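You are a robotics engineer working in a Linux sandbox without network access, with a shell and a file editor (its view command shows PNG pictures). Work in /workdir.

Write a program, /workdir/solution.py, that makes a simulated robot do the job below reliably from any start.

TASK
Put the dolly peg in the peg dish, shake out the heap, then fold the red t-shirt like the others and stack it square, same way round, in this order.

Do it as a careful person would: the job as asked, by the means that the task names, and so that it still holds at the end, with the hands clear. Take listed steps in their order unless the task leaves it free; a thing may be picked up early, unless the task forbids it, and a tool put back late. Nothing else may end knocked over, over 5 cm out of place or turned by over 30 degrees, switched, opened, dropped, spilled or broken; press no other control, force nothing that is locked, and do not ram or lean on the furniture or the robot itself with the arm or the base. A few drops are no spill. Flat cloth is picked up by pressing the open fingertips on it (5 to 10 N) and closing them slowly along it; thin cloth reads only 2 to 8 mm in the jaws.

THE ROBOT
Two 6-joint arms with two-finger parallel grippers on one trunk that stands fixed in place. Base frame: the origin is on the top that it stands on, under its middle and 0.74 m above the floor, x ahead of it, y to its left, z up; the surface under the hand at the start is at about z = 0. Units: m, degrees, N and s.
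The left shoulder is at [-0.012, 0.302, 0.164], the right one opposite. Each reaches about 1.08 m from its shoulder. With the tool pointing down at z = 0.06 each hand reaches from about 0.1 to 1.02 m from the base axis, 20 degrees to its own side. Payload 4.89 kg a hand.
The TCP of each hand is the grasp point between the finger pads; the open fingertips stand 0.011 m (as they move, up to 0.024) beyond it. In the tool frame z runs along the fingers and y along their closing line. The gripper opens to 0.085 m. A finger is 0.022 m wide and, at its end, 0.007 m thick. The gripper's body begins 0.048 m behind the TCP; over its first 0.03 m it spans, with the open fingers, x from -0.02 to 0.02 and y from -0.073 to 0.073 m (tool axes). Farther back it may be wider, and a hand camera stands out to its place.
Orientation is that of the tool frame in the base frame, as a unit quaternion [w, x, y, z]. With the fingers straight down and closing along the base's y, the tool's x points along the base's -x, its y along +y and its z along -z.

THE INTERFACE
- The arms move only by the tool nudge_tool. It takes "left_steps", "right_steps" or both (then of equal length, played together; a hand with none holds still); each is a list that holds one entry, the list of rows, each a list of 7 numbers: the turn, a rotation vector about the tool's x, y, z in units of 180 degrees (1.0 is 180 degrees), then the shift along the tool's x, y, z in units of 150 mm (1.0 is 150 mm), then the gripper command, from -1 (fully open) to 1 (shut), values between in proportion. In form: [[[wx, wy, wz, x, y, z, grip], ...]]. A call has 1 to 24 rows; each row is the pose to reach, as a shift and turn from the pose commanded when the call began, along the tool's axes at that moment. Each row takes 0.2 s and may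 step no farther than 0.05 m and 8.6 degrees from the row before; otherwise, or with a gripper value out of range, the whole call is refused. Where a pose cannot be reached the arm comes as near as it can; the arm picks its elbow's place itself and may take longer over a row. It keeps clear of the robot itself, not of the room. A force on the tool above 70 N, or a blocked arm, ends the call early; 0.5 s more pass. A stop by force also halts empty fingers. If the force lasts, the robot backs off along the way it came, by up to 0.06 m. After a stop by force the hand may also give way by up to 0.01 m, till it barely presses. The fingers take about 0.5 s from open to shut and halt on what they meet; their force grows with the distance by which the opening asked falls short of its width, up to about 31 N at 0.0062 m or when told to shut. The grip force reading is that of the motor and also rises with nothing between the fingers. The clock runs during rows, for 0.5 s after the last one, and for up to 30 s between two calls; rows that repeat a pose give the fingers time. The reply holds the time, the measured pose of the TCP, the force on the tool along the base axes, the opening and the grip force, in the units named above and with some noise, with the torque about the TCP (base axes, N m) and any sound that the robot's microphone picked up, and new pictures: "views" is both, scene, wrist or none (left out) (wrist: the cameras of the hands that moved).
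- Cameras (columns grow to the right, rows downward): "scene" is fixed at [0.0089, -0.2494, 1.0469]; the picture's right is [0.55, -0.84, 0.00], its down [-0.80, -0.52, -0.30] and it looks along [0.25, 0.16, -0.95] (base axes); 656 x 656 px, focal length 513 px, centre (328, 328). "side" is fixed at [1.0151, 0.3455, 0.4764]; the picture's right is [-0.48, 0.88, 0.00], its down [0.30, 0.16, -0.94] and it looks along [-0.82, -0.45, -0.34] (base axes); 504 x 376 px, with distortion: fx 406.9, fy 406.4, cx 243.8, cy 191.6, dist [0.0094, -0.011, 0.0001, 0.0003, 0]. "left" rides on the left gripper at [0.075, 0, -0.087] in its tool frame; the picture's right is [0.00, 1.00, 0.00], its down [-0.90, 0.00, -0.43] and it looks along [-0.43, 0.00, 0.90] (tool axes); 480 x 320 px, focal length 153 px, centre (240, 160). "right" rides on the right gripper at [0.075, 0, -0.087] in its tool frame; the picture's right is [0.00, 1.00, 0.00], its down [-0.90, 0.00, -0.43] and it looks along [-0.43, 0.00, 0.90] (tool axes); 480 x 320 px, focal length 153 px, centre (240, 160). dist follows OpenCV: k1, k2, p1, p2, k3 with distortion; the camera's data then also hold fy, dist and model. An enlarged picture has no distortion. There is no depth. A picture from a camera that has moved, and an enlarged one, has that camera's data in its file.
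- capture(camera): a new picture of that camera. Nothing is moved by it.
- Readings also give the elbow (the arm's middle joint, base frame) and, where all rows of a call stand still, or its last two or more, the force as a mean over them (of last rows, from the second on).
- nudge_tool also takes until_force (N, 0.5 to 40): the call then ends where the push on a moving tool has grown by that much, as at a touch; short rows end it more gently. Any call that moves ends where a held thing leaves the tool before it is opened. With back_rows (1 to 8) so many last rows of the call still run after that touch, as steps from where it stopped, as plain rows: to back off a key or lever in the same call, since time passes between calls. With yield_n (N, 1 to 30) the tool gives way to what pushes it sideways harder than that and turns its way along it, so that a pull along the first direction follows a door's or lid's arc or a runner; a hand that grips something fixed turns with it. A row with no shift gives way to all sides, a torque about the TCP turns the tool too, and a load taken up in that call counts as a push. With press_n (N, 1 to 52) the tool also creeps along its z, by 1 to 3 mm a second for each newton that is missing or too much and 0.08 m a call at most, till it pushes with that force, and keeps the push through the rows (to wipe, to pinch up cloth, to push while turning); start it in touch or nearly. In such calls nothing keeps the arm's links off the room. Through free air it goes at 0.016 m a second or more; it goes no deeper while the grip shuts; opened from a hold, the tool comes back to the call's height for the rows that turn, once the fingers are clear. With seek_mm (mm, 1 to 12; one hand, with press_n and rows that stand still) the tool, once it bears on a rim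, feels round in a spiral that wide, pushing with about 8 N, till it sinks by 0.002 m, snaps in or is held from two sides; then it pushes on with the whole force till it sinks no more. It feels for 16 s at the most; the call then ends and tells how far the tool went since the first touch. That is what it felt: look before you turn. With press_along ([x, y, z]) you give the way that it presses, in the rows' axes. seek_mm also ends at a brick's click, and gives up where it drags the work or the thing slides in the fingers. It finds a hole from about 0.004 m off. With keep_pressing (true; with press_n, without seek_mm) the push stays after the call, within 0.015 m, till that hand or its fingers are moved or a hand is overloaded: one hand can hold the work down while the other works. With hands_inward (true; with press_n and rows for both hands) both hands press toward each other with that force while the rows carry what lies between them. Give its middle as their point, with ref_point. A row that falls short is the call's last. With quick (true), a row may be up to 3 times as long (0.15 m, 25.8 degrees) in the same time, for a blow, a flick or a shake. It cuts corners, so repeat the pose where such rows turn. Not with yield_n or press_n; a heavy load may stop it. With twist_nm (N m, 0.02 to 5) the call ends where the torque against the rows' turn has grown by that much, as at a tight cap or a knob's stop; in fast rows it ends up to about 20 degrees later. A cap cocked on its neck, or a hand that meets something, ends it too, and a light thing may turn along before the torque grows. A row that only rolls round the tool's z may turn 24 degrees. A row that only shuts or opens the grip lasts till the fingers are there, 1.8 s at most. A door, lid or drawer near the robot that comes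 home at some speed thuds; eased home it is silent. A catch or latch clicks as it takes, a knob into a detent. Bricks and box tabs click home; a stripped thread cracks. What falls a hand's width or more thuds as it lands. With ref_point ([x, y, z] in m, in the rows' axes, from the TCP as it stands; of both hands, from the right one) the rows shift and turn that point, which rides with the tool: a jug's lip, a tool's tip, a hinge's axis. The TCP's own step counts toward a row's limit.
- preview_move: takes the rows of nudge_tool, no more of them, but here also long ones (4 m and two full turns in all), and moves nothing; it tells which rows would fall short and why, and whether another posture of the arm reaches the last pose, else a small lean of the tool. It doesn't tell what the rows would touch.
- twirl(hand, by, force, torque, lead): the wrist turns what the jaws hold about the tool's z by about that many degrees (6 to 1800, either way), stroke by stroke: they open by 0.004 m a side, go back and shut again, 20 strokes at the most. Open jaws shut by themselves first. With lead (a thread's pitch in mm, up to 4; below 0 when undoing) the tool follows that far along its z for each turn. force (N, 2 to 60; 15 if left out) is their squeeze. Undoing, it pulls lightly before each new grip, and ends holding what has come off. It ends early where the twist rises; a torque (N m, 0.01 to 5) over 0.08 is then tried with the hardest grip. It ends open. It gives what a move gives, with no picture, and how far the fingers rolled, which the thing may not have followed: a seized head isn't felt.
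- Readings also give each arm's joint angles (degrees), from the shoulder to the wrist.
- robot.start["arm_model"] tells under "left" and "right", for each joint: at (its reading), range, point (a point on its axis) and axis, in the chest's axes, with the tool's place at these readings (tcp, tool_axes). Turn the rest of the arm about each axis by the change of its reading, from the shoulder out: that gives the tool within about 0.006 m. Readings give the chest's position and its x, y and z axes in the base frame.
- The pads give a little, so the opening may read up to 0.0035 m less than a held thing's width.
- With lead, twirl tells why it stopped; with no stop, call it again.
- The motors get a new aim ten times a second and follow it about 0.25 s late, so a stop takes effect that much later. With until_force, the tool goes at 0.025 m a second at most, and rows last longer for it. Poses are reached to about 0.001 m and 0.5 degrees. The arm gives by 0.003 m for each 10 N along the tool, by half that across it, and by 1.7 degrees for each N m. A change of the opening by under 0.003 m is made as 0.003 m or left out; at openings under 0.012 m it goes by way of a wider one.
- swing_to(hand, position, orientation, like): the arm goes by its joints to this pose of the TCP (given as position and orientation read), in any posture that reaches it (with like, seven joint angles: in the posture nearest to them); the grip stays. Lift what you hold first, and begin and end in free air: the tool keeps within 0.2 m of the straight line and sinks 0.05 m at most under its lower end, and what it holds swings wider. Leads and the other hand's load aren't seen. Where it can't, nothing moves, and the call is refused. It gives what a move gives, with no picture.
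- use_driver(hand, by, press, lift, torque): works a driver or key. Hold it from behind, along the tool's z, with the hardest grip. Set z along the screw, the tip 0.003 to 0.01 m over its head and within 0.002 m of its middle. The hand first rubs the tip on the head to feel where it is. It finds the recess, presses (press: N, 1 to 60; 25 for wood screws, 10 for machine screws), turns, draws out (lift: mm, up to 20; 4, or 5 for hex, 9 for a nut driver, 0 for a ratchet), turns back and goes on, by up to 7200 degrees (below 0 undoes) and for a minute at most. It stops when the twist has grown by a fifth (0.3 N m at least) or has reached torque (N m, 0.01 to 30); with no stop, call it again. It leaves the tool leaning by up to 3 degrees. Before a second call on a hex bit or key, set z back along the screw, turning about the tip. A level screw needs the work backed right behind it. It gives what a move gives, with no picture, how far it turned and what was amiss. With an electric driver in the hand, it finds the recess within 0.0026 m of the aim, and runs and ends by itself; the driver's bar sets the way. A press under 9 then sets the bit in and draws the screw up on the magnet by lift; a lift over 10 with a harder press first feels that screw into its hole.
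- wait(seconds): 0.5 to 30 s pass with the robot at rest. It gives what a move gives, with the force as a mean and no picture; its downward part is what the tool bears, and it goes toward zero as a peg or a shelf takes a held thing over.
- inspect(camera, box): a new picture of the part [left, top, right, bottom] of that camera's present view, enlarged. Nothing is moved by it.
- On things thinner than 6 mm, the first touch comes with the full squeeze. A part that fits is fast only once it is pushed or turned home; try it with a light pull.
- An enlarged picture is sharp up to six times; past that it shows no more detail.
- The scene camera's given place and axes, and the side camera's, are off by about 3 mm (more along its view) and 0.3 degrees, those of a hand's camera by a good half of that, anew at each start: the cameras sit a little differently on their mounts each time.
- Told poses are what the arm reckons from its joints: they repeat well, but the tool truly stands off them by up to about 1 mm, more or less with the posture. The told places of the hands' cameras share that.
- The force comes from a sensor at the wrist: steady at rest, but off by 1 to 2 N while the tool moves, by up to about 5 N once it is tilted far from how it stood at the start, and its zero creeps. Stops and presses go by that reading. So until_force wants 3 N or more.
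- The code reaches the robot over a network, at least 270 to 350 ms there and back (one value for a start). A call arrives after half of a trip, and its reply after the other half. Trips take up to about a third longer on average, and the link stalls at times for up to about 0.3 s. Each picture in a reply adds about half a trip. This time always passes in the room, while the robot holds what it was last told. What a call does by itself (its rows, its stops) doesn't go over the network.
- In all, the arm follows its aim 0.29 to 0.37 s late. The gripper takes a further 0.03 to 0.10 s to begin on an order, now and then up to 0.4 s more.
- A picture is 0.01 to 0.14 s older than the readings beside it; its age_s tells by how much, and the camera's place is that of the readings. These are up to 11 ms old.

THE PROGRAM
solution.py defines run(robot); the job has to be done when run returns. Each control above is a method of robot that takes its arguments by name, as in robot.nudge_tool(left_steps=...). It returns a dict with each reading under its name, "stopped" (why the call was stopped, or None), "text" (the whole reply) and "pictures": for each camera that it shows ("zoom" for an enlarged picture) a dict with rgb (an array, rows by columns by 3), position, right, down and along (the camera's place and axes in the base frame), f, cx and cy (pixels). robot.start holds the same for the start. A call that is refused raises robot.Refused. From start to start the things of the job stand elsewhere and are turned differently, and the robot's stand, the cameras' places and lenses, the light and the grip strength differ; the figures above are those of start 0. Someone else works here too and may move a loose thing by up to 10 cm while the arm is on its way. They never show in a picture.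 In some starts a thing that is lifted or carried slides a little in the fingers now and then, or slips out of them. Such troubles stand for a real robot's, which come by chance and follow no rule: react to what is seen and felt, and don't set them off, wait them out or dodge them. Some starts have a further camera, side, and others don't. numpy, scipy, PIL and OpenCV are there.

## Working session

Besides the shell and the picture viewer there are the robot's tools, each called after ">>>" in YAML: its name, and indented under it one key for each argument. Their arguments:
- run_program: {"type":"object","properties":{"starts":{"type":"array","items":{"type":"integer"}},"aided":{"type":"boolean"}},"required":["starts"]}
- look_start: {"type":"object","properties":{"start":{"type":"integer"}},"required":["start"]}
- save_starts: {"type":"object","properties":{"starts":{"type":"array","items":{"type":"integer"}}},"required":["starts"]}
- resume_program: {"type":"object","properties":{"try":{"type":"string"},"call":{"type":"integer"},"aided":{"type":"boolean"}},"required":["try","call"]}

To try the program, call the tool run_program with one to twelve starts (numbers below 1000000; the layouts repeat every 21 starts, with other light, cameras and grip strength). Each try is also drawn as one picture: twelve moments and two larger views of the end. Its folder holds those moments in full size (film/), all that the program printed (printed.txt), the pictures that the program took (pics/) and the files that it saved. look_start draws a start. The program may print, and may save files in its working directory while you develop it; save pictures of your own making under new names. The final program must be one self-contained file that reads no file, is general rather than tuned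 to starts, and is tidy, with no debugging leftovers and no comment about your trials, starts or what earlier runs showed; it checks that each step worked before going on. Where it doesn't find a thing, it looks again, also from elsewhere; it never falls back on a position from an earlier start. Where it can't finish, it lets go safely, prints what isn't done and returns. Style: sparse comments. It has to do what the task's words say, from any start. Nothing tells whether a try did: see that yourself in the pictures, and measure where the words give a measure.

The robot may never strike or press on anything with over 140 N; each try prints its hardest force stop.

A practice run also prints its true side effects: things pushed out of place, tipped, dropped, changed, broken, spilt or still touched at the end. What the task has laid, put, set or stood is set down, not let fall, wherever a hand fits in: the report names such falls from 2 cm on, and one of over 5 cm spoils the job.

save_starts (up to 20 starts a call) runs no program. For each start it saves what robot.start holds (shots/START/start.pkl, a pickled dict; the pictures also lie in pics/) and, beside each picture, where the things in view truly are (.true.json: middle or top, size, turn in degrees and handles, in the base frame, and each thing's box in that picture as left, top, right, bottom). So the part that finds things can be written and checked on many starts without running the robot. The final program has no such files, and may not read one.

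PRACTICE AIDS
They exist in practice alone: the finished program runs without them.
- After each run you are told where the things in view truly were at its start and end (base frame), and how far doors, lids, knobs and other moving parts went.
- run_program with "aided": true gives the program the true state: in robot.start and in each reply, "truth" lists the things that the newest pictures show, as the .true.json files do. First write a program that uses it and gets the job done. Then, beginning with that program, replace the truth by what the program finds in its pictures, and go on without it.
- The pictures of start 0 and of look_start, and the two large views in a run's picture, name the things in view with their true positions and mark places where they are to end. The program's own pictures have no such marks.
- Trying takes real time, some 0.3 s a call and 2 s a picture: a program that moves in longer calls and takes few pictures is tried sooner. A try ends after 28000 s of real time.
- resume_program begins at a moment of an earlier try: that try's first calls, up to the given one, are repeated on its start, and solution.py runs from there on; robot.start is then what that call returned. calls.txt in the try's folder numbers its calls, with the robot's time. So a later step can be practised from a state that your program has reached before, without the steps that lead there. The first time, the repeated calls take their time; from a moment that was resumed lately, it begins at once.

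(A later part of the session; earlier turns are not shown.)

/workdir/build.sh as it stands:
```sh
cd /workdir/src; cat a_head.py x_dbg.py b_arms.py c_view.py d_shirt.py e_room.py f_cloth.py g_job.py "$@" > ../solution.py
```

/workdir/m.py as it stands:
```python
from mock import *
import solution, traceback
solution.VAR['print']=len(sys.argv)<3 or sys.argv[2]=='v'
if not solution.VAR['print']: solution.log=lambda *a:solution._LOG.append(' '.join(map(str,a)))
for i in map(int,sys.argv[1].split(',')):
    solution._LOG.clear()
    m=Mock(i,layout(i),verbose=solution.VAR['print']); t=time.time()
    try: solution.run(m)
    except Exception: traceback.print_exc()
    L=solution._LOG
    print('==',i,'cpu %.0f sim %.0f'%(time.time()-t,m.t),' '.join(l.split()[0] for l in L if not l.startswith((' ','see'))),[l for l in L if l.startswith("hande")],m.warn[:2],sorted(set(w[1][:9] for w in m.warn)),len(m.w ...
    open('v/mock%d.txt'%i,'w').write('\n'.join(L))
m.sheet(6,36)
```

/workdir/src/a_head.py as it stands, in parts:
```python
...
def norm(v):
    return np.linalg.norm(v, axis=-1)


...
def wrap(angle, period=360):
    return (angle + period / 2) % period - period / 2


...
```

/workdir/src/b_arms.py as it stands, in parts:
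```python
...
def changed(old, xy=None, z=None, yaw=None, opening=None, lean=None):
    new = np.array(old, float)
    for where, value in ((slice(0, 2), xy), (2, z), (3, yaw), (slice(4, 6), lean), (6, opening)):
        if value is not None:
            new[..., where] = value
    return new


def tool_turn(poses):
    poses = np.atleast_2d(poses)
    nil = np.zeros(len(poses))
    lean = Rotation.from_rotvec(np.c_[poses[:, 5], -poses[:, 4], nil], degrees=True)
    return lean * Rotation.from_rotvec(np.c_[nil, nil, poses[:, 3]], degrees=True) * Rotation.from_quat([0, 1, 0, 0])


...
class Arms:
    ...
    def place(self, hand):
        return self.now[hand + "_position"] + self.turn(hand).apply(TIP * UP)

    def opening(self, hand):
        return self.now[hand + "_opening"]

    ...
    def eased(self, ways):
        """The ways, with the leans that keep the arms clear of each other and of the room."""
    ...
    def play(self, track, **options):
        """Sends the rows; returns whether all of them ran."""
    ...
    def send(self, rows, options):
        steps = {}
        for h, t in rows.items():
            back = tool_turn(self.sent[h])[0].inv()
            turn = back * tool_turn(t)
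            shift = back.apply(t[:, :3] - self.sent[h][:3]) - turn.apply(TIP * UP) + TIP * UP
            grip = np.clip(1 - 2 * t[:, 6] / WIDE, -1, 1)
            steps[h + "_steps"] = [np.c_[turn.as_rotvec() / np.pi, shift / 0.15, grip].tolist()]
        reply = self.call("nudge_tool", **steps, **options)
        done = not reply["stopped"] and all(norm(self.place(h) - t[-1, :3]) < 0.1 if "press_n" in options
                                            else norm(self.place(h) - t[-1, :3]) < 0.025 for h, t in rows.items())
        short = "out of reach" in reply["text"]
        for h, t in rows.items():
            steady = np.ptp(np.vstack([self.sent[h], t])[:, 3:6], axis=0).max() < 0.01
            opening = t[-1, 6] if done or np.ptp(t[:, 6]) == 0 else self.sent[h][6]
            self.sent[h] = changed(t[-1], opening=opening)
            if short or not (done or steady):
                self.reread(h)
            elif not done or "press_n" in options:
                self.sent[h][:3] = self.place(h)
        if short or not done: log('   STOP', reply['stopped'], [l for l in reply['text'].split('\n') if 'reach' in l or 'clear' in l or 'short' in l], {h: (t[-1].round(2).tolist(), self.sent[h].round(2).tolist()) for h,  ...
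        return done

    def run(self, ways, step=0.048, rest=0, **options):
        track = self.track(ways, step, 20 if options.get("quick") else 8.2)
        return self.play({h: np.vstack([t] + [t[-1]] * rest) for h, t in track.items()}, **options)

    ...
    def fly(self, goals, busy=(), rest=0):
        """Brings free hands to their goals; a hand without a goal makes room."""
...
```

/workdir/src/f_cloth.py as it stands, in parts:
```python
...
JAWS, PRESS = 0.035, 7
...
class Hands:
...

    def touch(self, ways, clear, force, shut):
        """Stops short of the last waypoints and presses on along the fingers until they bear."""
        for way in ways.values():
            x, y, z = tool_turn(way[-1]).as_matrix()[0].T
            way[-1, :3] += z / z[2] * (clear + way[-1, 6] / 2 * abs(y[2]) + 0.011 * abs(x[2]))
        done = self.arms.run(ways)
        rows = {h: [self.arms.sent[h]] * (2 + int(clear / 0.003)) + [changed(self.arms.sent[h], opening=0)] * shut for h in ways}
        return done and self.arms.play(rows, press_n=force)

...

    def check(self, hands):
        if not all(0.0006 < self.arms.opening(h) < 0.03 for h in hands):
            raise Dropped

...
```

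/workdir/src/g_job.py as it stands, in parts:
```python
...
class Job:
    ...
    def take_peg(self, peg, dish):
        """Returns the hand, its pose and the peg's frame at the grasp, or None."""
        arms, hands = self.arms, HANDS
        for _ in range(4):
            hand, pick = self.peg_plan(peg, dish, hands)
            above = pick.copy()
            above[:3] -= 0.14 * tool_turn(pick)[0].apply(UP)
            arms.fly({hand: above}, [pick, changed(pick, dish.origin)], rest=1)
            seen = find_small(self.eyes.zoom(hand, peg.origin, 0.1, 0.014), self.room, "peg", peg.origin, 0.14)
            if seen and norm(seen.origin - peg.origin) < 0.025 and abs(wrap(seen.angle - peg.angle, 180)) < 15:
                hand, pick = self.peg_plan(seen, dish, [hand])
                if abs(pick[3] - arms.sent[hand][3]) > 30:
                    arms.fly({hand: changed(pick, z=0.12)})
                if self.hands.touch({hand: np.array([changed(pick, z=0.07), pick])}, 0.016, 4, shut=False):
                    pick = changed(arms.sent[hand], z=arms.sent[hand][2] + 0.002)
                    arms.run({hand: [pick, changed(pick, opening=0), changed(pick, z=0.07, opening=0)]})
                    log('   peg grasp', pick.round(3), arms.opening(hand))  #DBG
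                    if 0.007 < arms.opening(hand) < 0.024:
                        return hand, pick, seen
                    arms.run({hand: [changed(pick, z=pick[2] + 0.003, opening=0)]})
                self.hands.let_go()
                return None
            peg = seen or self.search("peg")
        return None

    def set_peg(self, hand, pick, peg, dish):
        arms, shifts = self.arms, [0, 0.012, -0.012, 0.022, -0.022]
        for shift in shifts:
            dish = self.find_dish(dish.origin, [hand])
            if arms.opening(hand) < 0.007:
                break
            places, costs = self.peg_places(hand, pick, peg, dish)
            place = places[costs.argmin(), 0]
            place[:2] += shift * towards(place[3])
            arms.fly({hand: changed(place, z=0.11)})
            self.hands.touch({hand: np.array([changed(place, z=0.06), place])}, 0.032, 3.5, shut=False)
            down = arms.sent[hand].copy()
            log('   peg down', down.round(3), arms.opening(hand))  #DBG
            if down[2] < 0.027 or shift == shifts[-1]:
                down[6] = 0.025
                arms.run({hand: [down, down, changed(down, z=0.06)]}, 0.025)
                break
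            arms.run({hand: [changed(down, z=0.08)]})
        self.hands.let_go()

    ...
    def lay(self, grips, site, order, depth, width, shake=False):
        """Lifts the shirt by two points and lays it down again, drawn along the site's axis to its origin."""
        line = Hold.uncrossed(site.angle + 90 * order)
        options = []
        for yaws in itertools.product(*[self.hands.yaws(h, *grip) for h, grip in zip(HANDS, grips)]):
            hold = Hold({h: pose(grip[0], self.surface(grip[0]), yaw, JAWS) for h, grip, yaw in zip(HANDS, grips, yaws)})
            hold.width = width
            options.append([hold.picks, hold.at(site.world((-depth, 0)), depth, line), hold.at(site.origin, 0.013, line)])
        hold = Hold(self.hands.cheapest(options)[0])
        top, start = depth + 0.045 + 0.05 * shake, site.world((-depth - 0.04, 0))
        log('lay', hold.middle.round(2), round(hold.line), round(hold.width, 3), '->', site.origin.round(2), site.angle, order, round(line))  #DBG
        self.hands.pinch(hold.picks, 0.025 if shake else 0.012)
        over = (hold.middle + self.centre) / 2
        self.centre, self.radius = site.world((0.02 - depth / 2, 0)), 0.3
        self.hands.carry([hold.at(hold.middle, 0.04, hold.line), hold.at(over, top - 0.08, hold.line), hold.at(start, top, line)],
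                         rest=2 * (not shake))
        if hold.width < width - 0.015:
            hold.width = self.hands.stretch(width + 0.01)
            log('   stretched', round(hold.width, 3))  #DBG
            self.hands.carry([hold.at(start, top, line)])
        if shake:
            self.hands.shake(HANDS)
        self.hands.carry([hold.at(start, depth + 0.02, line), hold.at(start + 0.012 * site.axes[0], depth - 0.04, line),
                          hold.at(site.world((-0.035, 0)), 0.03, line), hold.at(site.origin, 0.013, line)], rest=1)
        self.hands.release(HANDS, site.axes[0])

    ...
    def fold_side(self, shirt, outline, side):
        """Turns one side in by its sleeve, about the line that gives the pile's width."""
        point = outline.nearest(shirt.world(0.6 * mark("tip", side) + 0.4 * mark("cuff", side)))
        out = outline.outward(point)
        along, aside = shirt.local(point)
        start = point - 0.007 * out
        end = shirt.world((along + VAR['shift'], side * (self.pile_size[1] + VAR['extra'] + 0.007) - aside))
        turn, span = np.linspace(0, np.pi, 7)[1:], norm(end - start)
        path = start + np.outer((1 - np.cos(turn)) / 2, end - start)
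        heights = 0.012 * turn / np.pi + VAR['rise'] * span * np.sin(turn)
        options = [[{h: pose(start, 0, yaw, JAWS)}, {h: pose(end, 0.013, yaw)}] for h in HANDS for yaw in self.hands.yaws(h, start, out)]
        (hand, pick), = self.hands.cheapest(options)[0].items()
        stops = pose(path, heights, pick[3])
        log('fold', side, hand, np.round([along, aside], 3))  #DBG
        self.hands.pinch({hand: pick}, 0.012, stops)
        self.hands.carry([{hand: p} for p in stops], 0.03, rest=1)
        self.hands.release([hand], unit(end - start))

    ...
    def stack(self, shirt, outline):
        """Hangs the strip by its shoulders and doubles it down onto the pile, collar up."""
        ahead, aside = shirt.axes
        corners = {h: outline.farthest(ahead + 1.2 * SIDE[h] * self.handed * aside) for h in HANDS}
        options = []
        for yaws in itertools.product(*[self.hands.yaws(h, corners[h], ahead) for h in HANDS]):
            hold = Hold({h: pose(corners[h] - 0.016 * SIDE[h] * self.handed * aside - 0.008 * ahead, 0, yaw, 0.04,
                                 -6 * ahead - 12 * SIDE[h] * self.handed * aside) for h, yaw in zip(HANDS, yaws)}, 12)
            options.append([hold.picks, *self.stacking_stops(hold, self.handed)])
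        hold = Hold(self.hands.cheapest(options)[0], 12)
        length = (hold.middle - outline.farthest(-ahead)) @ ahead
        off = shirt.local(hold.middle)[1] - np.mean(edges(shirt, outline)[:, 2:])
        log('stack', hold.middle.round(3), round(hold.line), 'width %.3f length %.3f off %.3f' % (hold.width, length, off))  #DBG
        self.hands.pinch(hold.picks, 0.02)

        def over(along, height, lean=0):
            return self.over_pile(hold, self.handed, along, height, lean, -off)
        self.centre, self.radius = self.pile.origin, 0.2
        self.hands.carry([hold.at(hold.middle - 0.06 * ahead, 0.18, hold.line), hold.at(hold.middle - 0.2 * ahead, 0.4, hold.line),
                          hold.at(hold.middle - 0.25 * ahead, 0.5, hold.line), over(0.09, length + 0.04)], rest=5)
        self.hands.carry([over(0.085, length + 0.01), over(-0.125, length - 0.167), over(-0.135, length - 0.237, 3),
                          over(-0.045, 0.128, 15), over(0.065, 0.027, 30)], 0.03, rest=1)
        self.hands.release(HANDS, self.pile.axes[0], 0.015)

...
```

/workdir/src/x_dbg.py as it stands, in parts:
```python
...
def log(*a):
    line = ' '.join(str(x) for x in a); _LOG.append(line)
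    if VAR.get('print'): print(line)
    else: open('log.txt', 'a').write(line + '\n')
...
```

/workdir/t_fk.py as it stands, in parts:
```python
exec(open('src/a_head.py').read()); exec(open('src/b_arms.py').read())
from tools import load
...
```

>>> run_program:
  starts: [0,1,2,5,8,10]
  aided: true

```text
start 0: the program ran to its end; ended at 201 s after 121 calls; force stops 0; side effects: none; picture: runs/013_start0/film.png
truly, at the start (base frame, m): dolly peg middle [0.318, 0.229, 0.016], turned -53.0 degrees; peg dish top [0.31, 0.09, 0.012], turned -90.0 degrees; red t-shirt middle [0.305, -0.455, 0.032], its own corners (two of the hem, then the upper outer ends) [[0.289, -0.466, 0.021], [0.31, -0.468, 0.001], [0.316, -0.393, 0.001], [0.343, -0.555, 0.007]], the middle of its top edge [0.368, -0.45, 0.001], 20% lying open; peg dish middle [0.31, 0.09, 0.02], turned -90.0 degrees; peg board middle [0.31, 0.15, 0.004], turned -90.0 degrees
truly, at the end (base frame, m): dolly peg middle [0.314, 0.112, 0.031], turned -90.0 degrees; peg dish top [0.31, 0.09, 0.012], turned -90.0 degrees; red t-shirt middle [0.305, -0.455, 0.032], its own corners (two of the hem, then the upper outer ends) [[0.289, -0.466, 0.021], [0.31, -0.468, 0.001], [0.316, -0.393, 0.001], [0.343, -0.555, 0.007]], the middle of its top edge [0.368, -0.45, 0.001], 20% lying open; peg board middle [0.31, 0.15, 0.004], turned -90.0 degrees; peg dish middle [0.31, 0.09, 0.02], turned -90.0 degrees; folded yellow t-shirt middle [0.115, 0.189, 0.039], turned -97.0 degrees; folded blue t-shirt middle [0.112, 0.174, 0.018], turned -99.0 degrees; linen board middle [0.113, 0.184, 0.004], turned -98.0 degrees
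Not done: the peg could not be set in the dish

start 1: the program ran to its end; ended at 322 s after 167 calls; force stops 0; side effects: none; picture: runs/013_start1/film.png
truly, at the start (base frame, m): dolly peg middle [0.31, -0.331, 0.016], turned -28.0 degrees; peg dish top [0.308, -0.205, 0.012], turned 62.0 degrees; red t-shirt middle [0.359, 0.355, 0.032], its own corners (two of the hem, then the upper outer ends) [[0.377, 0.361, 0.021], [0.358, 0.369, 0.001], [0.331, 0.298, 0.001], [0.349, 0.462, 0.007]], the middle of its top edge [0.297, 0.367, 0.001], 20% lying open; folded yellow t-shirt middle [0.555, -0.202, 0.039], turned 91.0 degrees; folded blue t-shirt middle [0.556, -0.194, 0.018], turned 89.0 degrees; linen board middle [0.556, -0.197, 0.004], turned 90.0 degrees; peg board middle [0.337, -0.208, 0.004], turned 81.0 degrees; peg dish middle [0.308, -0.205, 0.02], turned 62.0 degrees
truly, at the end (base frame, m): dolly peg middle [0.321, -0.186, 0.031], turned -117.0 degrees; peg dish top [0.309, -0.205, 0.012], turned 62.0 degrees; red t-shirt middle [0.359, 0.355, 0.032], its own corners (two of the hem, then the upper outer ends) [[0.377, 0.361, 0.021], [0.358, 0.369, 0.001], [0.331, 0.298, 0.001], [0.349, 0.462, 0.007]], the middle of its top edge [0.297, 0.367, 0.001], 20% lying open; peg dish middle [0.309, -0.205, 0.02], turned 62.0 degrees; peg board middle [0.337, -0.208, 0.004], turned 81.0 degrees; folded yellow t-shirt middle [0.555, -0.202, 0.039], turned 91.0 degrees; folded blue t-shirt middle [0.556, -0.194, 0.018], turned 89.0 degrees; linen board middle [0.556, -0.197, 0.004], turned 90.0 degrees
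Not done: the peg could not be set in the dish

start 2: the program ran to its end; ended at 433 s after 242 calls; force stops 0; side effects: none; picture: runs/013_start2/film.png
truly, at the start (base frame, m): dolly peg middle [0.101, -0.084, 0.016], turned -136.0 degrees; peg dish top [0.228, 0.051, 0.012], turned 42.0 degrees; red t-shirt middle [0.614, 0.416, 0.032], its own corners (two of the hem, then the upper outer ends) [[0.632, 0.41, 0.021], [0.622, 0.428, 0.001], [0.558, 0.387, 0.001], [0.67, 0.507, 0.007]], the middle of its top edge [0.572, 0.462, 0.001], 20% lying open; peg dish middle [0.228, 0.051, 0.02], turned 42.0 degrees; folded yellow t-shirt middle [0.289, -0.19, 0.039], turned 45.0 degrees; peg board middle [0.183, 0.011, 0.004], turned 42.0 degrees; folded blue t-shirt middle [0.297, -0.185, 0.018], turned 42.0 degrees; linen board middle [0.294, -0.188, 0.004], turned 44.0 degrees
truly, at the end (base frame, m): dolly peg middle [0.197, 0.058, 0.031], turned -145.0 degrees; peg dish top [0.211, 0.073, 0.012], turned 39.0 degrees; red t-shirt middle [0.614, 0.416, 0.032], its own corners (two of the hem, then the upper outer ends) [[0.632, 0.41, 0.021], [0.622, 0.428, 0.001], [0.558, 0.387, 0.001], [0.67, 0.507, 0.007]], the middle of its top edge [0.572, 0.462, 0.001], 20% lying open; peg dish middle [0.211, 0.073, 0.02], turned 39.0 degrees; peg board middle [0.184, 0.01, 0.004], turned 42.0 degrees; folded yellow t-shirt middle [0.289, -0.19, 0.039], turned 45.0 degrees; folded blue t-shirt middle [0.297, -0.185, 0.018], turned 42.0 degrees; linen board middle [0.294, -0.188, 0.004], turned 44.0 degrees
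Not done: the peg could not be set in the dish

start 5: the program ran to its end; ended at 148 s after 75 calls; force stops 0; side effects: none; picture: runs/013_start5/film.png
truly, at the start (base frame, m): dolly peg middle [0.135, 0.116, 0.008], turned -87.0 degrees; peg dish top [0.27, 0.274, 0.012], turned 113.0 degrees; red t-shirt middle [0.602, 0.602, 0.032], its own corners (two of the hem, then the upper outer ends) [[0.617, 0.588, 0.021], [0.614, 0.61, 0.001], [0.54, 0.597, 0.001], [0.69, 0.663, 0.007]], the middle of its top edge [0.582, 0.661, 0.001], 19% lying open; folded yellow t-shirt middle [0.393, 0.046, 0.039], turned 43.0 degrees; folded blue t-shirt middle [0.401, 0.052, 0.018], turned 41.0 degrees; linen board middle [0.397, 0.048, 0.004], turned 42.0 degrees; peg board middle [0.287, 0.252, 0.004], turned 39.0 degrees; peg dish middle [0.27, 0.274, 0.02], turned 113.0 degrees
truly, at the end (base frame, m): dolly peg middle [0.136, 0.116, 0.008], turned -88.0 degrees; peg dish top [0.27, 0.274, 0.012], turned 113.0 degrees; red t-shirt middle [0.602, 0.602, 0.032], its own corners (two of the hem, then the upper outer ends) [[0.617, 0.588, 0.021], [0.614, 0.61, 0.001], [0.54, 0.597, 0.001], [0.69, 0.663, 0.007]], the middle of its top edge [0.582, 0.661, 0.001], 19% lying open; peg dish middle [0.27, 0.274, 0.02], turned 113.0 degrees; peg board middle [0.287, 0.252, 0.004], turned 39.0 degrees; folded yellow t-shirt middle [0.393, 0.046, 0.039], turned 43.0 degrees; folded blue t-shirt middle [0.401, 0.052, 0.018], turned 41.0 degrees; linen board middle [0.397, 0.048, 0.004], turned 42.0 degrees
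Not done: the peg could not be set in the dish

start 8: the program ran to its end; ended at 425 s after 200 calls; force stops 0; side effects: none; picture: runs/013_start8/film.png
truly, at the start (base frame, m): dolly peg middle [0.234, -0.26, 0.016], turned 97.0 degrees; peg dish top [0.235, -0.127, 0.012], turned 89.0 degrees; red t-shirt middle [0.288, 0.374, 0.032], its own corners (two of the hem, then the upper outer ends) [[0.304, 0.384, 0.021], [0.283, 0.387, 0.001], [0.275, 0.312, 0.001], [0.253, 0.475, 0.007]], the middle of its top edge [0.225, 0.371, 0.001], 20% lying open; folded yellow t-shirt middle [0.424, -0.211, 0.039], turned 89.0 degrees; folded blue t-shirt middle [0.425, -0.201, 0.018], turned 86.0 degrees; linen board middle [0.425, -0.206, 0.004], turned 88.0 degrees; peg dish middle [0.235, -0.127, 0.02], turned 89.0 degrees; peg board middle [0.234, -0.187, 0.004], turned 89.0 degrees
truly, at the end (base frame, m): dolly peg middle [0.236, -0.143, 0.03], turned 89.0 degrees; peg dish top [0.236, -0.127, 0.012], turned 89.0 degrees; red t-shirt middle [0.288, 0.374, 0.032], its own corners (two of the hem, then the upper outer ends) [[0.304, 0.384, 0.021], [0.283, 0.387, 0.001], [0.275, 0.312, 0.001], [0.253, 0.475, 0.007]], the middle of its top edge [0.225, 0.371, 0.001], 20% lying open; peg dish middle [0.236, -0.127, 0.02], turned 89.0 degrees; peg board middle [0.234, -0.187, 0.004], turned 89.0 degrees; folded yellow t-shirt middle [0.424, -0.211, 0.039], turned 89.0 degrees; folded blue t-shirt middle [0.425, -0.201, 0.018], turned 86.0 degrees; linen board middle [0.425, -0.206, 0.004], turned 88.0 degrees
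Not done: the peg could not be set in the dish

start 10: the program ran to its end; ended at 436 s after 244 calls; force stops 0; side effects: none; picture: runs/013_start10/film.png
truly, at the start (base frame, m): dolly peg middle [0.06, -0.108, 0.016], turned 134.0 degrees; peg dish top [0.147, -0.056, 0.012], turned 45.0 degrees; red t-shirt middle [0.458, 0.348, 0.032], its own corners (two of the hem, then the upper outer ends) [[0.477, 0.347, 0.021], [0.462, 0.361, 0.001], [0.412, 0.304, 0.001], [0.487, 0.451, 0.007]], the middle of its top edge [0.405, 0.381, 0.001], 19% lying open
truly, at the end (base frame, m): dolly peg middle [0.14, -0.08, 0.031], turned 45.0 degrees; peg dish top [0.157, -0.065, 0.012], turned 44.0 degrees; red t-shirt middle [0.458, 0.348, 0.032], its own corners (two of the hem, then the upper outer ends) [[0.477, 0.347, 0.021], [0.462, 0.361, 0.001], [0.412, 0.304, 0.001], [0.487, 0.451, 0.007]], the middle of its top edge [0.405, 0.381, 0.001], 19% lying open; peg dish middle [0.157, -0.065, 0.02], turned 44.0 degrees; peg board middle [0.105, -0.098, 0.004], turned 45.0 degrees; folded yellow t-shirt middle [0.213, -0.261, 0.039], turned 54.0 degrees; folded blue t-shirt middle [0.213, -0.257, 0.018], turned 52.0 degrees; linen board middle [0.217, -0.257, 0.004], turned 53.0 degrees
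Not done: the peg could not be set in the dish
```

```bash
cd /workdir && for s in 0 1 5; do echo "== $s"; cat runs/013_start$s/log.txt | head -50; done; ls runs/013_start1/pics | head -60
```

```text
== 0
   pile [0.115 0.193] 174 [0.216 0.179 0.916 0.012 0.164]
   dish score 0.33 [0.311 0.088] 89.0
   dish score 0.55 [0.314 0.09 ] 90.0
   peg score 0.09 [0.286 0.074] 95.0
   peg score 0.23 [0.32  0.224] 129.0
   peg plan [(1, 'left', [129.0, 0.0, 0.0]), (4, 'left', [-51.0, 0.0, 0.0]), (5, 'right', [129.0, 0.0, 0.0]), (1, 'right', [-51.0, 0.0, 0.0])]
   peg score 0.36 [0.321 0.231] 127.0
   peg plan [(4, 'right', [127.0, 0.0, 0.0]), (1, 'right', [-53.0, 0.0, 0.0])]
   peg grasp [  0.321   0.231   0.015 -53.      0.      0.      0.034] 0.016
   dish score 0.49 [0.313 0.091] 90.0
   peg down [  0.314   0.09    0.031 -90.      0.      0.      0.   ] 0.016
   dish score 0.49 [0.313 0.091] 90.0
   peg down [  0.314   0.078   0.037 -90.      0.      0.      0.   ] 0.016
   dish score 0.43 [0.313 0.09 ] 89.0
   peg down [  0.314   0.102   0.038 -91.      0.      0.      0.   ] 0.016
   dish score 0.50 [0.314 0.09 ] 90.0
   peg down [  0.314   0.068   0.037 -90.      0.      0.      0.   ] 0.016
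   dish score 0.47 [0.313 0.091] 90.0
   peg down [  0.314   0.112   0.038 -90.      0.      0.      0.   ] 0.016
   dish score 0.42 [0.313 0.091] 90.0
   peg score 0.23 [0.318 0.114] 91.0
   peg plan [(0, 'left', [91.0, 0.0, 0.0]), (4, 'left', [-89.0, 0.0, 0.0]), (3, 'right', [91.0, 0.0, 0.0]), (0, 'right', [-89.0, 0.0, 0.0])]
   peg score 0.15 [0.314 0.127] 100.0
   peg score 0.20 [0.321 0.115] 85.0
   peg plan [(0, 'left', [85.0, 0.0, 0.0]), (4, 'left', [-95.0, 0.0, 0.0]), (2, 'right', [85.0, 0.0, 0.0]), (2, 'right', [-95.0, 0.0, 0.0])]
   peg score 0.15 [0.315 0.129] 99.0
   peg score 0.19 [0.321 0.117] 87.0
   peg plan [(0, 'left', [87.0, 0.0, 0.0]), (4, 'left', [-93.0, 0.0, 0.0]), (2, 'right', [87.0, 0.0, 0.0]), (2, 'right', [-93.0, 0.0, 0.0])]
   peg score 0.15 [0.314 0.128] 100.0
   peg score 0.19 [0.321 0.117] 87.0
   peg plan [(0, 'left', [87.0, 0.0, 0.0]), (4, 'left', [-93.0, 0.0, 0.0]), (2, 'right', [87.0, 0.0, 0.0]), (2, 'right', [-93.0, 0.0, 0.0])]
   peg score 0.15 [0.314 0.128] 100.0
   peg score 0.19 [0.321 0.114] 88.0
   dish score 0.48 [0.308 0.092] 90.0
   peg score 0.24 [0.313 0.112] 90.0
   peg plan [(0, 'left', [90.0, 0.0, 0.0]), (4, 'left', [-90.0, 0.0, 0.0]), (2, 'right', [90.0, 0.0, 0.0]), (1, 'right', [-90.0, 0.0, 0.0])]
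   peg score 0.15 [0.314 0.129] 100.0
   peg score 0.21 [0.321 0.115] 86.0
   peg plan [(0, 'left', [86.0, 0.0, 0.0]), (4, 'left', [-94.0, 0.0, 0.0]), (2, 'right', [86.0, 0.0, 0.0]), (2, 'right', [-94.0, 0.0, 0.0])]
   peg score 0.14 [0.315 0.129] 99.0
   peg score 0.19 [0.321 0.117] 86.0
   peg plan [(0, 'left', [86.0, 0.0, 0.0]), (4, 'left', [-94.0, 0.0, 0.0]), (2, 'right', [86.0, 0.0, 0.0]), (2, 'right', [-94.0, 0.0, 0.0])]
   peg score 0.15 [0.314 0.128] 100.0
   peg score 0.19 [0.321 0.117] 86.0
   peg plan [(0, 'left', [86.0, 0.0, 0.0]), (4, 'left', [-94.0, 0.0, 0.0]), (2, 'right', [86.0, 0.0, 0.0]), (2, 'right', [-94.0, 0.0, 0.0])]
   peg score 0.14 [0.313 0.115] 82.0
   peg score 0.19 [0.321 0.117] 87.0
   dish score 0.49 [0.309 0.092] 90.0
   peg score 0.24 [0.314 0.113] 90.0
   peg plan [(0, 'left', [90.0, 0.0, 0.0]), (4, 'left', [-90.0, 0.0, 0.0]), (2, 'right', [90.0, 0.0, 0.0]), (1, 'right', [-90.0, 0.0, 0.0])]
== 1
   pile [ 0.555 -0.204] 1 [0.218 0.179 0.908 0.001 0.191]
   dish score 0.50 [ 0.311 -0.206] 61.0
   dish score 0.68 [ 0.309 -0.204] 61.0
   peg score 0.07 [ 0.339 -0.162] 135.0
   peg score 0.30 [ 0.306 -0.327] 153.0
   peg plan [(6, 'left', [-207.0, 0.0, 0.0]), (3, 'left', [-27.0, 0.0, 0.0]), (28, 'right', [153.0, -7.0, -13.0]), (10, 'right', [-27.0, -13.0, 7.0])]
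   peg score 0.35 [ 0.311 -0.331] 151.0
   peg plan [(5, 'left', [-209.0, 0.0, 0.0]), (2, 'left', [-29.0, 0.0, 0.0])]
   peg grasp [  0.311  -0.331   0.018 -29.      0.      0.      0.034] 0.0161
   dish score 0.49 [ 0.31  -0.206] 63.0
   peg down [   0.31    -0.206    0.037 -117.       0.       0.       0.   ] 0.0161
   dish score 0.50 [ 0.311 -0.204] 62.0
   peg down [   0.306   -0.216    0.037 -118.       0.       0.       0.   ] 0.0161
   dish score 0.53 [ 0.311 -0.204] 62.0
   peg down [   0.318   -0.193    0.041 -118.       0.       0.       0.   ] 0.0161
   dish score 0.49 [ 0.311 -0.204] 62.0
   peg down [   0.3     -0.224    0.041 -118.       0.       0.       0.   ] 0.0161
   dish score 0.51 [ 0.312 -0.204] 63.0
   peg down [   0.322   -0.185    0.042 -117.       0.       0.       0.   ] 0.0161
   dish score 0.42 [ 0.309 -0.205] 62.0
   peg score 0.15 [ 0.324 -0.179] 54.0
   peg score 0.18 [ 0.325 -0.191] 59.0
   peg plan [(1, 'left', [59.0, 0.0, 0.0]), (3, 'left', [-121.0, 0.0, 0.0]), (2, 'right', [59.0, 0.0, 0.0]), (1, 'right', [-121.0, 0.0, 0.0])]
   peg score 0.14 [ 0.329 -0.165] 53.0
   peg score 0.07 [-0.006  0.044] 174.0
   peg score 0.20 [ 0.32  -0.188] 61.0
   peg plan [(0, 'left', [61.0, 0.0, 0.0]), (4, 'left', [-119.0, 0.0, 0.0]), (2, 'right', [61.0, 0.0, 0.0]), (1, 'right', [-119.0, 0.0, 0.0])]
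   peg score 0.15 [ 0.33  -0.166] 53.0
   peg score 0.06 [-0.009  0.045] 0.0
   peg score 0.20 [ 0.32  -0.188] 62.0
   peg plan [(0, 'left', [62.0, 0.0, 0.0]), (4, 'left', [-118.0, 0.0, 0.0]), (2, 'right', [62.0, 0.0, 0.0]), (1, 'right', [-118.0, 0.0, 0.0])]
   peg score 0.15 [ 0.33  -0.166] 52.0
   peg score 0.06 [-0.006  0.044] 174.0
   peg score 0.19 [ 0.32  -0.188] 61.0
   peg plan [(0, 'left', [61.0, 0.0, 0.0]), (4, 'left', [-119.0, 0.0, 0.0]), (2, 'right', [61.0, 0.0, 0.0]), (1, 'right', [-119.0, 0.0, 0.0])]
   peg score 0.15 [ 0.33  -0.166] 52.0
   peg score 0.07 [-0.009  0.045] 178.0
   peg score 0.19 [ 0.32  -0.188] 61.0
   dish score 0.42 [ 0.309 -0.205] 62.0
   peg score 0.15 [ 0.326 -0.175] 53.0
   peg score 0.18 [ 0.325 -0.191] 58.0
   peg plan [(1, 'left', [58.0, 0.0, 0.0]), (3, 'left', [-122.0, 0.0, 0.0]), (2, 'right', [58.0, 0.0, 0.0]), (2, 'right', [-122.0, 0.0, 0.0])]
   peg score 0.14 [ 0.329 -0.165] 53.0
   peg score 0.06 [-0.009  0.045] 0.0
   peg score 0.19 [ 0.32  -0.188] 61.0
   peg plan [(0, 'left', [61.0, 0.0, 0.0]), (4, 'left', [-119.0, 0.0, 0.0]), (2, 'right', [61.0, 0.0, 0.0]), (1, 'right', [-119.0, 0.0, 0.0])]
   peg score 0.15 [ 0.33  -0.166] 52.0
   peg score 0.06 [-0.006  0.044] -4.0
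   peg score 0.20 [ 0.32  -0.188] 61.0
   peg plan [(0, 'left', [61.0, 0.0, 0.0]), (4, 'left', [-119.0, 0.0, 0.0]), (2, 'right', [61.0, 0.0, 0.0]), (1, 'right', [-119.0, 0.0, 0.0])]
== 5
   pile [0.394 0.043] 134 [0.218 0.18  0.913 0.168 0.008]
   dish score 0.12 [0.277 0.272] 112.0
   dish score 0.42 [0.269 0.273] 113.0
   dish score 0.26 [0.271 0.272] 113.0
   peg score 0.08 [0.292 0.22 ] 27.0
   peg score 0.35 [0.138 0.117] 92.0
   peg plan [(9, 'left', [92.0, -1.0, 15.0]), (11, 'left', [-88.0, -1.0, 15.0]), (4, 'right', [92.0, 0.0, 0.0]), (8, 'right', [-88.0, -1.0, 15.0])]
   peg score 0.56 [0.135 0.116] 92.0
   peg plan [(0, 'right', [92.0, 0.0, 0.0]), (13, 'right', [-88.0, -1.0, 15.0])]
   peg grasp [ 0.136  0.116  0.016 92.     0.     0.     0.034] 0.0
   dish score 0.40 [0.271 0.273] 112.0
   peg score 0.09 [0.289 0.218] 27.0
   peg score 0.34 [0.138 0.117] 93.0
   peg plan [(9, 'left', [93.0, -1.0, 15.0]), (11, 'left', [-87.0, -1.0, 15.0]), (3, 'right', [93.0, 0.0, 0.0]), (7, 'right', [-87.0, -1.0, 10.0])]
   peg score 0.56 [0.135 0.116] 92.0
   peg plan [(0, 'right', [92.0, 0.0, 0.0]), (13, 'right', [-88.0, -1.0, 15.0])]
   STOP stopped in row 4 (right hand): the held thing left the tool; the commanded pose is now the measured one [] {'right': ([0.14, 0.12, 0.07, 92.0, 0.0, 0.0, 0.0], [0.14, 0.12, 0.07, 92.0, 0.0, 0.0, 0.03])} gap 0.198
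   peg grasp [ 0.136  0.117  0.015 92.     0.     0.     0.034] 0.0
   dish score 0.35 [0.271 0.273] 113.0
   peg score 0.08 [0.257 0.237] 105.0
   peg score 0.34 [0.141 0.117] 92.0
   peg plan [(9, 'left', [92.0, -1.0, 15.0]), (11, 'left', [-88.0, -1.0, 15.0]), (3, 'right', [92.0, 0.0, 0.0]), (9, 'right', [-88.0, -1.0, 15.0])]
   peg score 0.56 [0.135 0.117] 92.0
   peg plan [(0, 'right', [92.0, 0.0, 0.0]), (13, 'right', [-88.0, -1.0, 15.0])]
   peg grasp [ 0.136  0.117  0.016 92.     0.     0.     0.034] 0.0
   dish score 0.32 [0.272 0.272] 112.0
   peg score 0.08 [0.29  0.219] 28.0
   peg score 0.38 [0.14  0.116] 93.0
   peg plan [(9, 'left', [93.0, -1.0, 15.0]), (11, 'left', [-87.0, -1.0, 15.0]), (3, 'right', [93.0, 0.0, 0.0]), (7, 'right', [-87.0, -1.0, 10.0])]
   peg score 0.56 [0.135 0.116] 92.0
   peg plan [(0, 'right', [92.0, 0.0, 0.0]), (13, 'right', [-88.0, -1.0, 15.0])]
   peg grasp [ 0.136  0.117  0.015 92.     0.     0.     0.034] 0.0
   dish score 0.36 [0.271 0.272] 113.0
   peg score 0.08 [0.29  0.219] 29.0
   peg score 0.38 [0.14  0.116] 93.0
   peg plan [(9, 'left', [93.0, -1.0, 15.0]), (11, 'left', [-87.0, -1.0, 15.0]), (3, 'right', [93.0, 0.0, 0.0]), (7, 'right', [-87.0, -1.0, 10.0])]
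   peg score 0.56 [0.135 0.116] 92.0
   peg plan [(0, 'right', [92.0, 0.0, 0.0]), (13, 'right', [-88.0, -1.0, 15.0])]
   peg grasp [ 0.136  0.117  0.016 92.     0.     0.     0.034] 0.0
   dish score 0.34 [0.271 0.272] 113.0
   peg score 0.08 [0.29 0.22] 27.0
   peg score 0.38 [0.14  0.116] 93.0
   peg plan [(9, 'left', [93.0, -1.0, 15.0]), (11, 'left', [-87.0, -1.0, 15.0]), (3, 'right', [93.0, 0.0, 0.0]), (7, 'right', [-87.0, -1.0, 10.0])]
   peg score 0.56 [0.136 0.116] 92.0
   peg plan [(0, 'right', [92.0, 0.0, 0.0]), (12, 'right', [-88.0, -1.0, 15.0])]
   STOP stopped in row 4 (right hand): the held thing left the tool; the commanded pose is now the measured one [] {'right': ([0.14, 0.12, 0.07, 92.0, 0.0, 0.0, 0.0], [0.14, 0.12, 0.07, 92.0, 0.0, 0.0, 0.03])} gap 0.199
   peg grasp [ 0.137  0.116  0.015 92.     0.     0.     0.034] 0.0
   dish score 0.34 [0.271 0.273] 113.0
   peg score 0.08 [0.257 0.236] 104.0
000_left.json
000_left.png
000_right.json
000_right.png
000_scene.json
000_scene.png
000_side.json
000_side.png
002_zoom.json
002_zoom.png
003_scene.json
003_scene.png
005_zoom.json
005_zoom.png
006_scene.json
006_scene.png
008_zoom.json
008_zoom.png
009_scene.json
009_scene.png
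011_zoom.json
011_zoom.png
012_scene.json
012_scene.png
014_zoom.json
014_zoom.png
021_zoom.json
021_zoom.png
030_zoom.json
030_zoom.png
038_zoom.json
038_zoom.png
046_zoom.json
046_zoom.png
055_zoom.json
055_zoom.png
064_zoom.json
064_zoom.png
065_scene.json
065_scene.png
067_zoom.json
067_zoom.png
068_scene.json
068_scene.png
070_zoom.json
070_zoom.png
073_zoom.json
073_zoom.png
074_scene.json
074_scene.png
076_zoom.json
076_zoom.png
079_zoom.json
079_zoom.png
080_scene.json
080_scene.png
082_zoom.json
082_zoom.png
085_zoom.json
085_zoom.png
```

View /workdir/runs/013_start1/film.png

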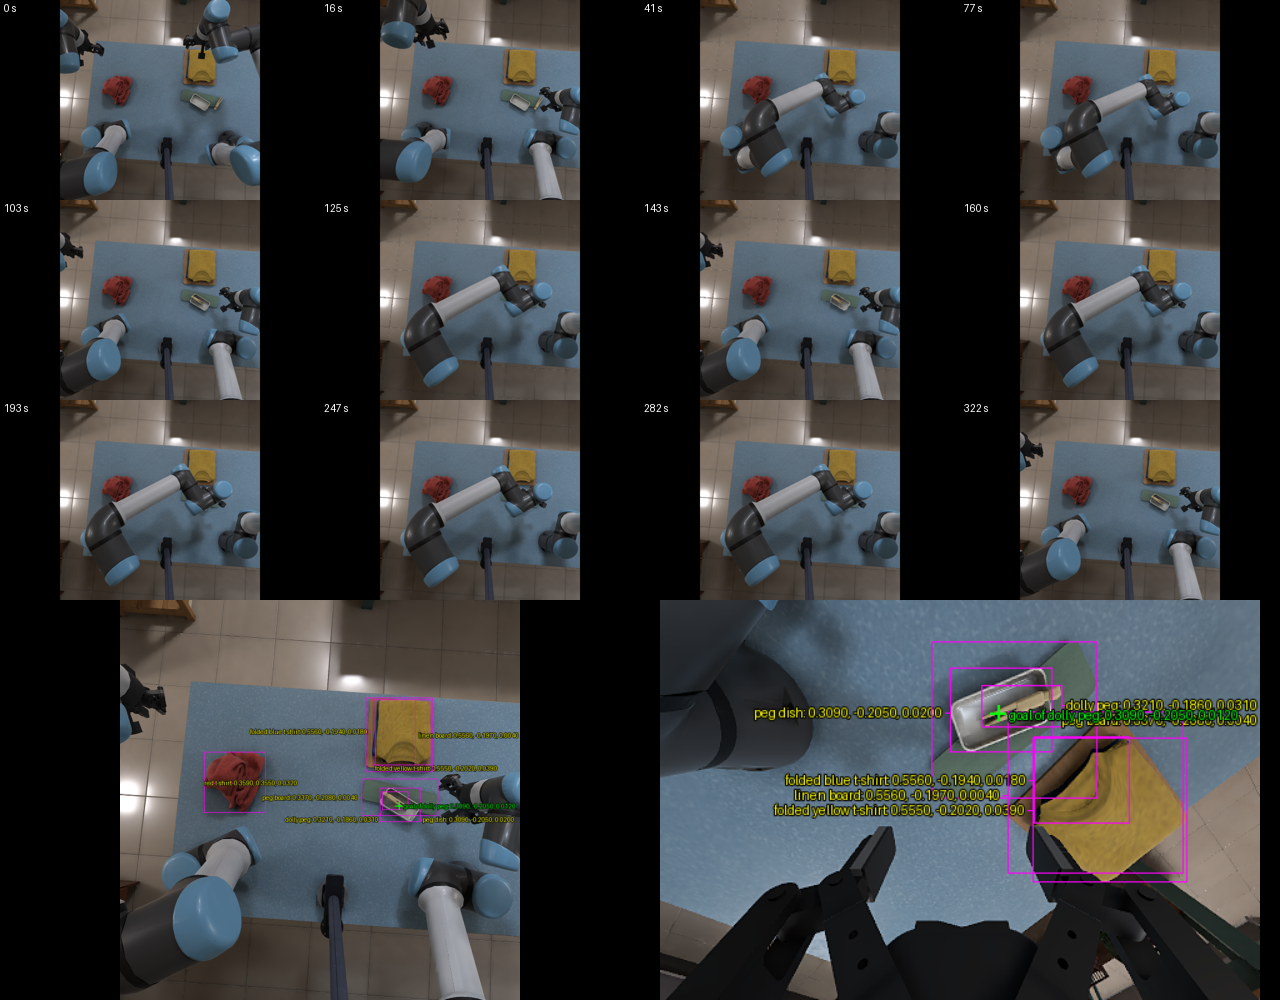

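```bash
cd /workdir && head -c 3500 runs/013_start5/calls.txt; echo; ls runs/013_start5; grep -n "press" -r old/*.py src/e[1-9].py src/x2.py | head -20
```

```text
1 2.9 s nudge_tool
2 3.2 s inspect
3 3.8 s capture
4 6.3 s nudge_tool
5 6.7 s inspect
6 7.2 s capture
7 9.8 s nudge_tool
8 10.2 s inspect
9 10.8 s capture
10 16.8 s nudge_tool
11 17.2 s inspect
12 21.3 s nudge_tool
13 21.6 s inspect
14 22.9 s capture
15 27.6 s nudge_tool
16 29.0 s nudge_tool
17 29.4 s inspect
18 31.4 s nudge_tool
19 33.8 s nudge_tool
20 35.8 s nudge_tool
21 37.3 s nudge_tool
22 39.6 s nudge_tool
23 43.0 s nudge_tool
24 43.4 s inspect
25 44.7 s capture
26 48.9 s nudge_tool
27 49.3 s inspect
28 51.4 s nudge_tool
29 53.8 s nudge_tool
30 55.9 s nudge_tool
31 57.9 s nudge_tool
32 60.2 s nudge_tool
33 63.6 s nudge_tool
34 64.0 s inspect
35 65.2 s capture
36 69.7 s nudge_tool
37 70.0 s inspect
38 72.1 s nudge_tool
39 74.5 s nudge_tool
40 76.6 s nudge_tool
41 78.0 s nudge_tool
42 80.3 s nudge_tool
43 83.8 s nudge_tool
44 84.2 s inspect
45 85.5 s capture
46 89.8 s nudge_tool
47 90.2 s inspect
48 92.2 s nudge_tool
49 94.6 s nudge_tool
50 96.6 s nudge_tool
51 97.9 s nudge_tool
52 100.2 s nudge_tool
53 103.8 s nudge_tool
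54 104.2 s inspect
55 105.4 s capture
56 109.9 s nudge_tool
57 110.2 s inspect
58 112.3 s nudge_tool
59 114.7 s nudge_tool
60 116.7 s nudge_tool
61 118.0 s nudge_tool
62 120.4 s nudge_tool
63 123.8 s nudge_tool
64 124.1 s inspect
65 125.5 s capture
66 129.9 s nudge_tool
67 130.3 s inspect
68 132.4 s nudge_tool
69 134.8 s nudge_tool
70 136.8 s nudge_tool
71 138.8 s nudge_tool
72 141.2 s nudge_tool
73 144.6 s nudge_tool
74 144.9 s inspect
75 147.4 s nudge_tool

calls.txt
film
film.png
log.txt
pics
printed.txt
solution.py
old/b_arms_tcp.py:214:                elif reply["stopped"] or "press_n" in options:
old/e9_solution.py:265:                elif reply["stopped"] or "press_n" in options:
old/e9_solution.py:519:    def pinch(s, spec, opening=0.035, clear=0.009, press=7, show=True):
old/e9_solution.py:526:        a.play({h: [a.aim[h]] * 4 + [changed(a.aim[h], opening=0)] for h in spec}, press_n=press)
old/e9_solution.py:545:    def scoop(s, spec, opening=0.04, lean=7, press=9):
old/e9_solution.py:551:        a.play({h: [a.aim[h]] * 9 for h in spec}, press_n=press)
old/e9_solution.py:552:        s.log('pressed')
old/e9_solution.py:554:        a.play({h: [a.aim[h], changed(a.aim[h], opening=0)] for h in spec}, press_n=press)
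old/e9_solution.py:573:    a.play({h: [a.aim[h]] * 9 + [changed(a.aim[h], opening=0)] for h in HANDS}, press_n=8)
src/e3.py:19:    e.pinch({'right': (A - dA * 0.02, yaw_closing([-dA[1], dA[0]], 20)), 'left': (B - dB * 0.02, yaw_closing([-dB[1], dB[0]], -20))}, press=-0.001)
src/e4.py:21:    r = a.go({'right': [(None,)]}, hold=4, press_n=7)
src/e4.py:22:    e.log('press'); print(short(r))
src/e4.py:23:    r = a.play({'right': [(a.pos('right'), a.rot('right'), grip_for(o)) for o in (0.04, 0.03, 0.02, 0.01, 0, 0)]}, press_n=7)
src/e4.py:28:    r = a.play({'right': [(a.pos('right'), a.rot('right'), grip_for(o)) for o in (0.04,) * 4 + (0.03, 0.02, 0.01, 0, 0)]}, press_n=7)
src/e4.py:29:    e.log('press+shut'); print(short(r))
src/e9.py:17:    a.play({h: [a.aim[h]] * 9 + [changed(a.aim[h], opening=0)] for h in HANDS}, press_n=8)
src/x2.py:39:    def pinch(s, spec, opening=0.035, clear=0.009, press=7, show=True):
src/x2.py:46:        a.play({h: [a.aim[h]] * 4 + [changed(a.aim[h], opening=0)] for h in spec}, press_n=press)
src/x2.py:65:    def scoop(s, spec, opening=0.04, lean=7, press=9):
src/x2.py:71:        a.play({h: [a.aim[h]] * 9 for h in spec}, press_n=press)
```

```bash
cd /workdir && python3 - <<'E'
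import re
p='src/f_cloth.py'; s=open(p).read()
old=s[s.index("    def touch(self"):s.index("    def check(self")]
new='''    def touch(self, ways, clear, step=0.004):
        """Follows the ways, and over their last stretch feels along the fingers for what lies there."""
        ends = {}
        for h, way in ways.items():
            x, y, z = tool_turn(way[-1]).as_matrix()[0].T
            way[-1, :3] += z / z[2] * (way[-1, 6] / 2 * abs(y[2]) + 0.011 * abs(x[2]))
            ends[h] = way[-1:].copy()
            way[-1, :3] += z / z[2] * clear
        if not self.arms.run(ways):
            return False
        if clear:
            self.arms.run(ends, step, until_force=4)
        return True

    def pinch(self, picks, clear=0.0, busy=()):
        arms = self.arms
        arms.fly({h: changed(p, z=p[2] + 0.1) for h, p in picks.items()}, [*picks.values(), *busy])
        if not (self.touch(arms.eased({h: [changed(p, z=p[2] + 0.004)] for h, p in picks.items()}), clear)
                and arms.play({h: [arms.sent[h]] * 6 + [changed(arms.sent[h], opening=0)] for h in picks}, press_n=PRESS)):
            raise Dropped
        log('   pinched', {h: (self.arms.place(h).round(3).tolist(), self.arms.sent[h][3:6].round().tolist(), self.arms.opening(h), self.arms.now[h + '_wrist_force'][2]) for h in picks})  #DBG
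        self.check(picks)

'''
s=s.replace(old,new); open(p,'w').write(s)
p='src/g_job.py'; s=open(p).read()
s=s.replace("""self.hands.touch({hand: np.array([changed(pick, z=0.07), pick])}, 0.016, 4, shut=False)""","""self.hands.touch({hand: np.array([changed(pick, z=0.07), changed(pick, z=-0.004)])}, 0.026, 0.002)""")
s=s.replace("""self.hands.touch({hand: np.array([changed(place, z=0.06), place])}, 0.032, 3.5, shut=False)""","""self.hands.touch({hand: np.array([changed(place, z=0.06), changed(place, z=0)])}, 0.044, 0.002)""")
s=s.replace("self.hands.pinch(hold.picks, 0.025 if shake else 0.012)","self.hands.pinch(hold.picks, 0.02 * shake)")
s=s.replace("self.hands.pinch({hand: pick}, 0.012, stops)","self.hands.pinch({hand: pick}, 0, stops)")
s=s.replace("self.hands.pinch(hold.picks, 0.02)\n","self.hands.pinch(hold.picks, 0.016)\n")
s=s.replace("for _ in range(4):\n            hand, pick = self.peg_plan","for attempt in range(4):\n            hand, pick = self.peg_plan")
s=s.replace("""            if seen and norm(seen.origin - peg.origin) < 0.025 and abs(wrap(seen.angle - peg.angle, 180)) < 15:
""","""            if attempt == 3 or seen and norm(seen.origin - peg.origin) < 0.025 and abs(wrap(seen.angle - peg.angle, 180)) < 15:
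                seen = seen or peg
""")
open(p,'w').write(s)
p='src/b_arms.py'; s=open(p).read()
s=s.replace("if short or not done: log(","if short or not done and 'until_force' not in options: log(")
open(p,'w').write(s)
E
grep -n "until_force\|press_n" mock.py; sh build.sh; python3 m.py 1 q | tail -5
```

```text
70:    def nudge_tool(s,left_steps=None,right_steps=None,quick=False,press_n=None,until_force=None,views=None,**kw):
83:                if press_n and low<.08: s.p[h]+=Q[k].apply([0,0,1])*(low-.002)/-Q[k].apply([0,0,1])[2]
84:                elif low<-.002 and not until_force: s.w('%s tips %.3f under'%(h,low))
85:                elif low<.002 and until_force and P[k][2]<old[h][2]+.02: s.p[h][2]-=low; stopped='the force on the tool changed by as much as was asked'
102:                if until_force and over>0: stopped='the force on the tool changed by as much as was asked'
== 1 cpu 18 sim 231 handedness trail trail ends lay shoulder lay facing lay fold fold stack stacked ['handedness [ 17.  20.   7.   4. 103.  86.  85.  78.]'] [] [] 0
```

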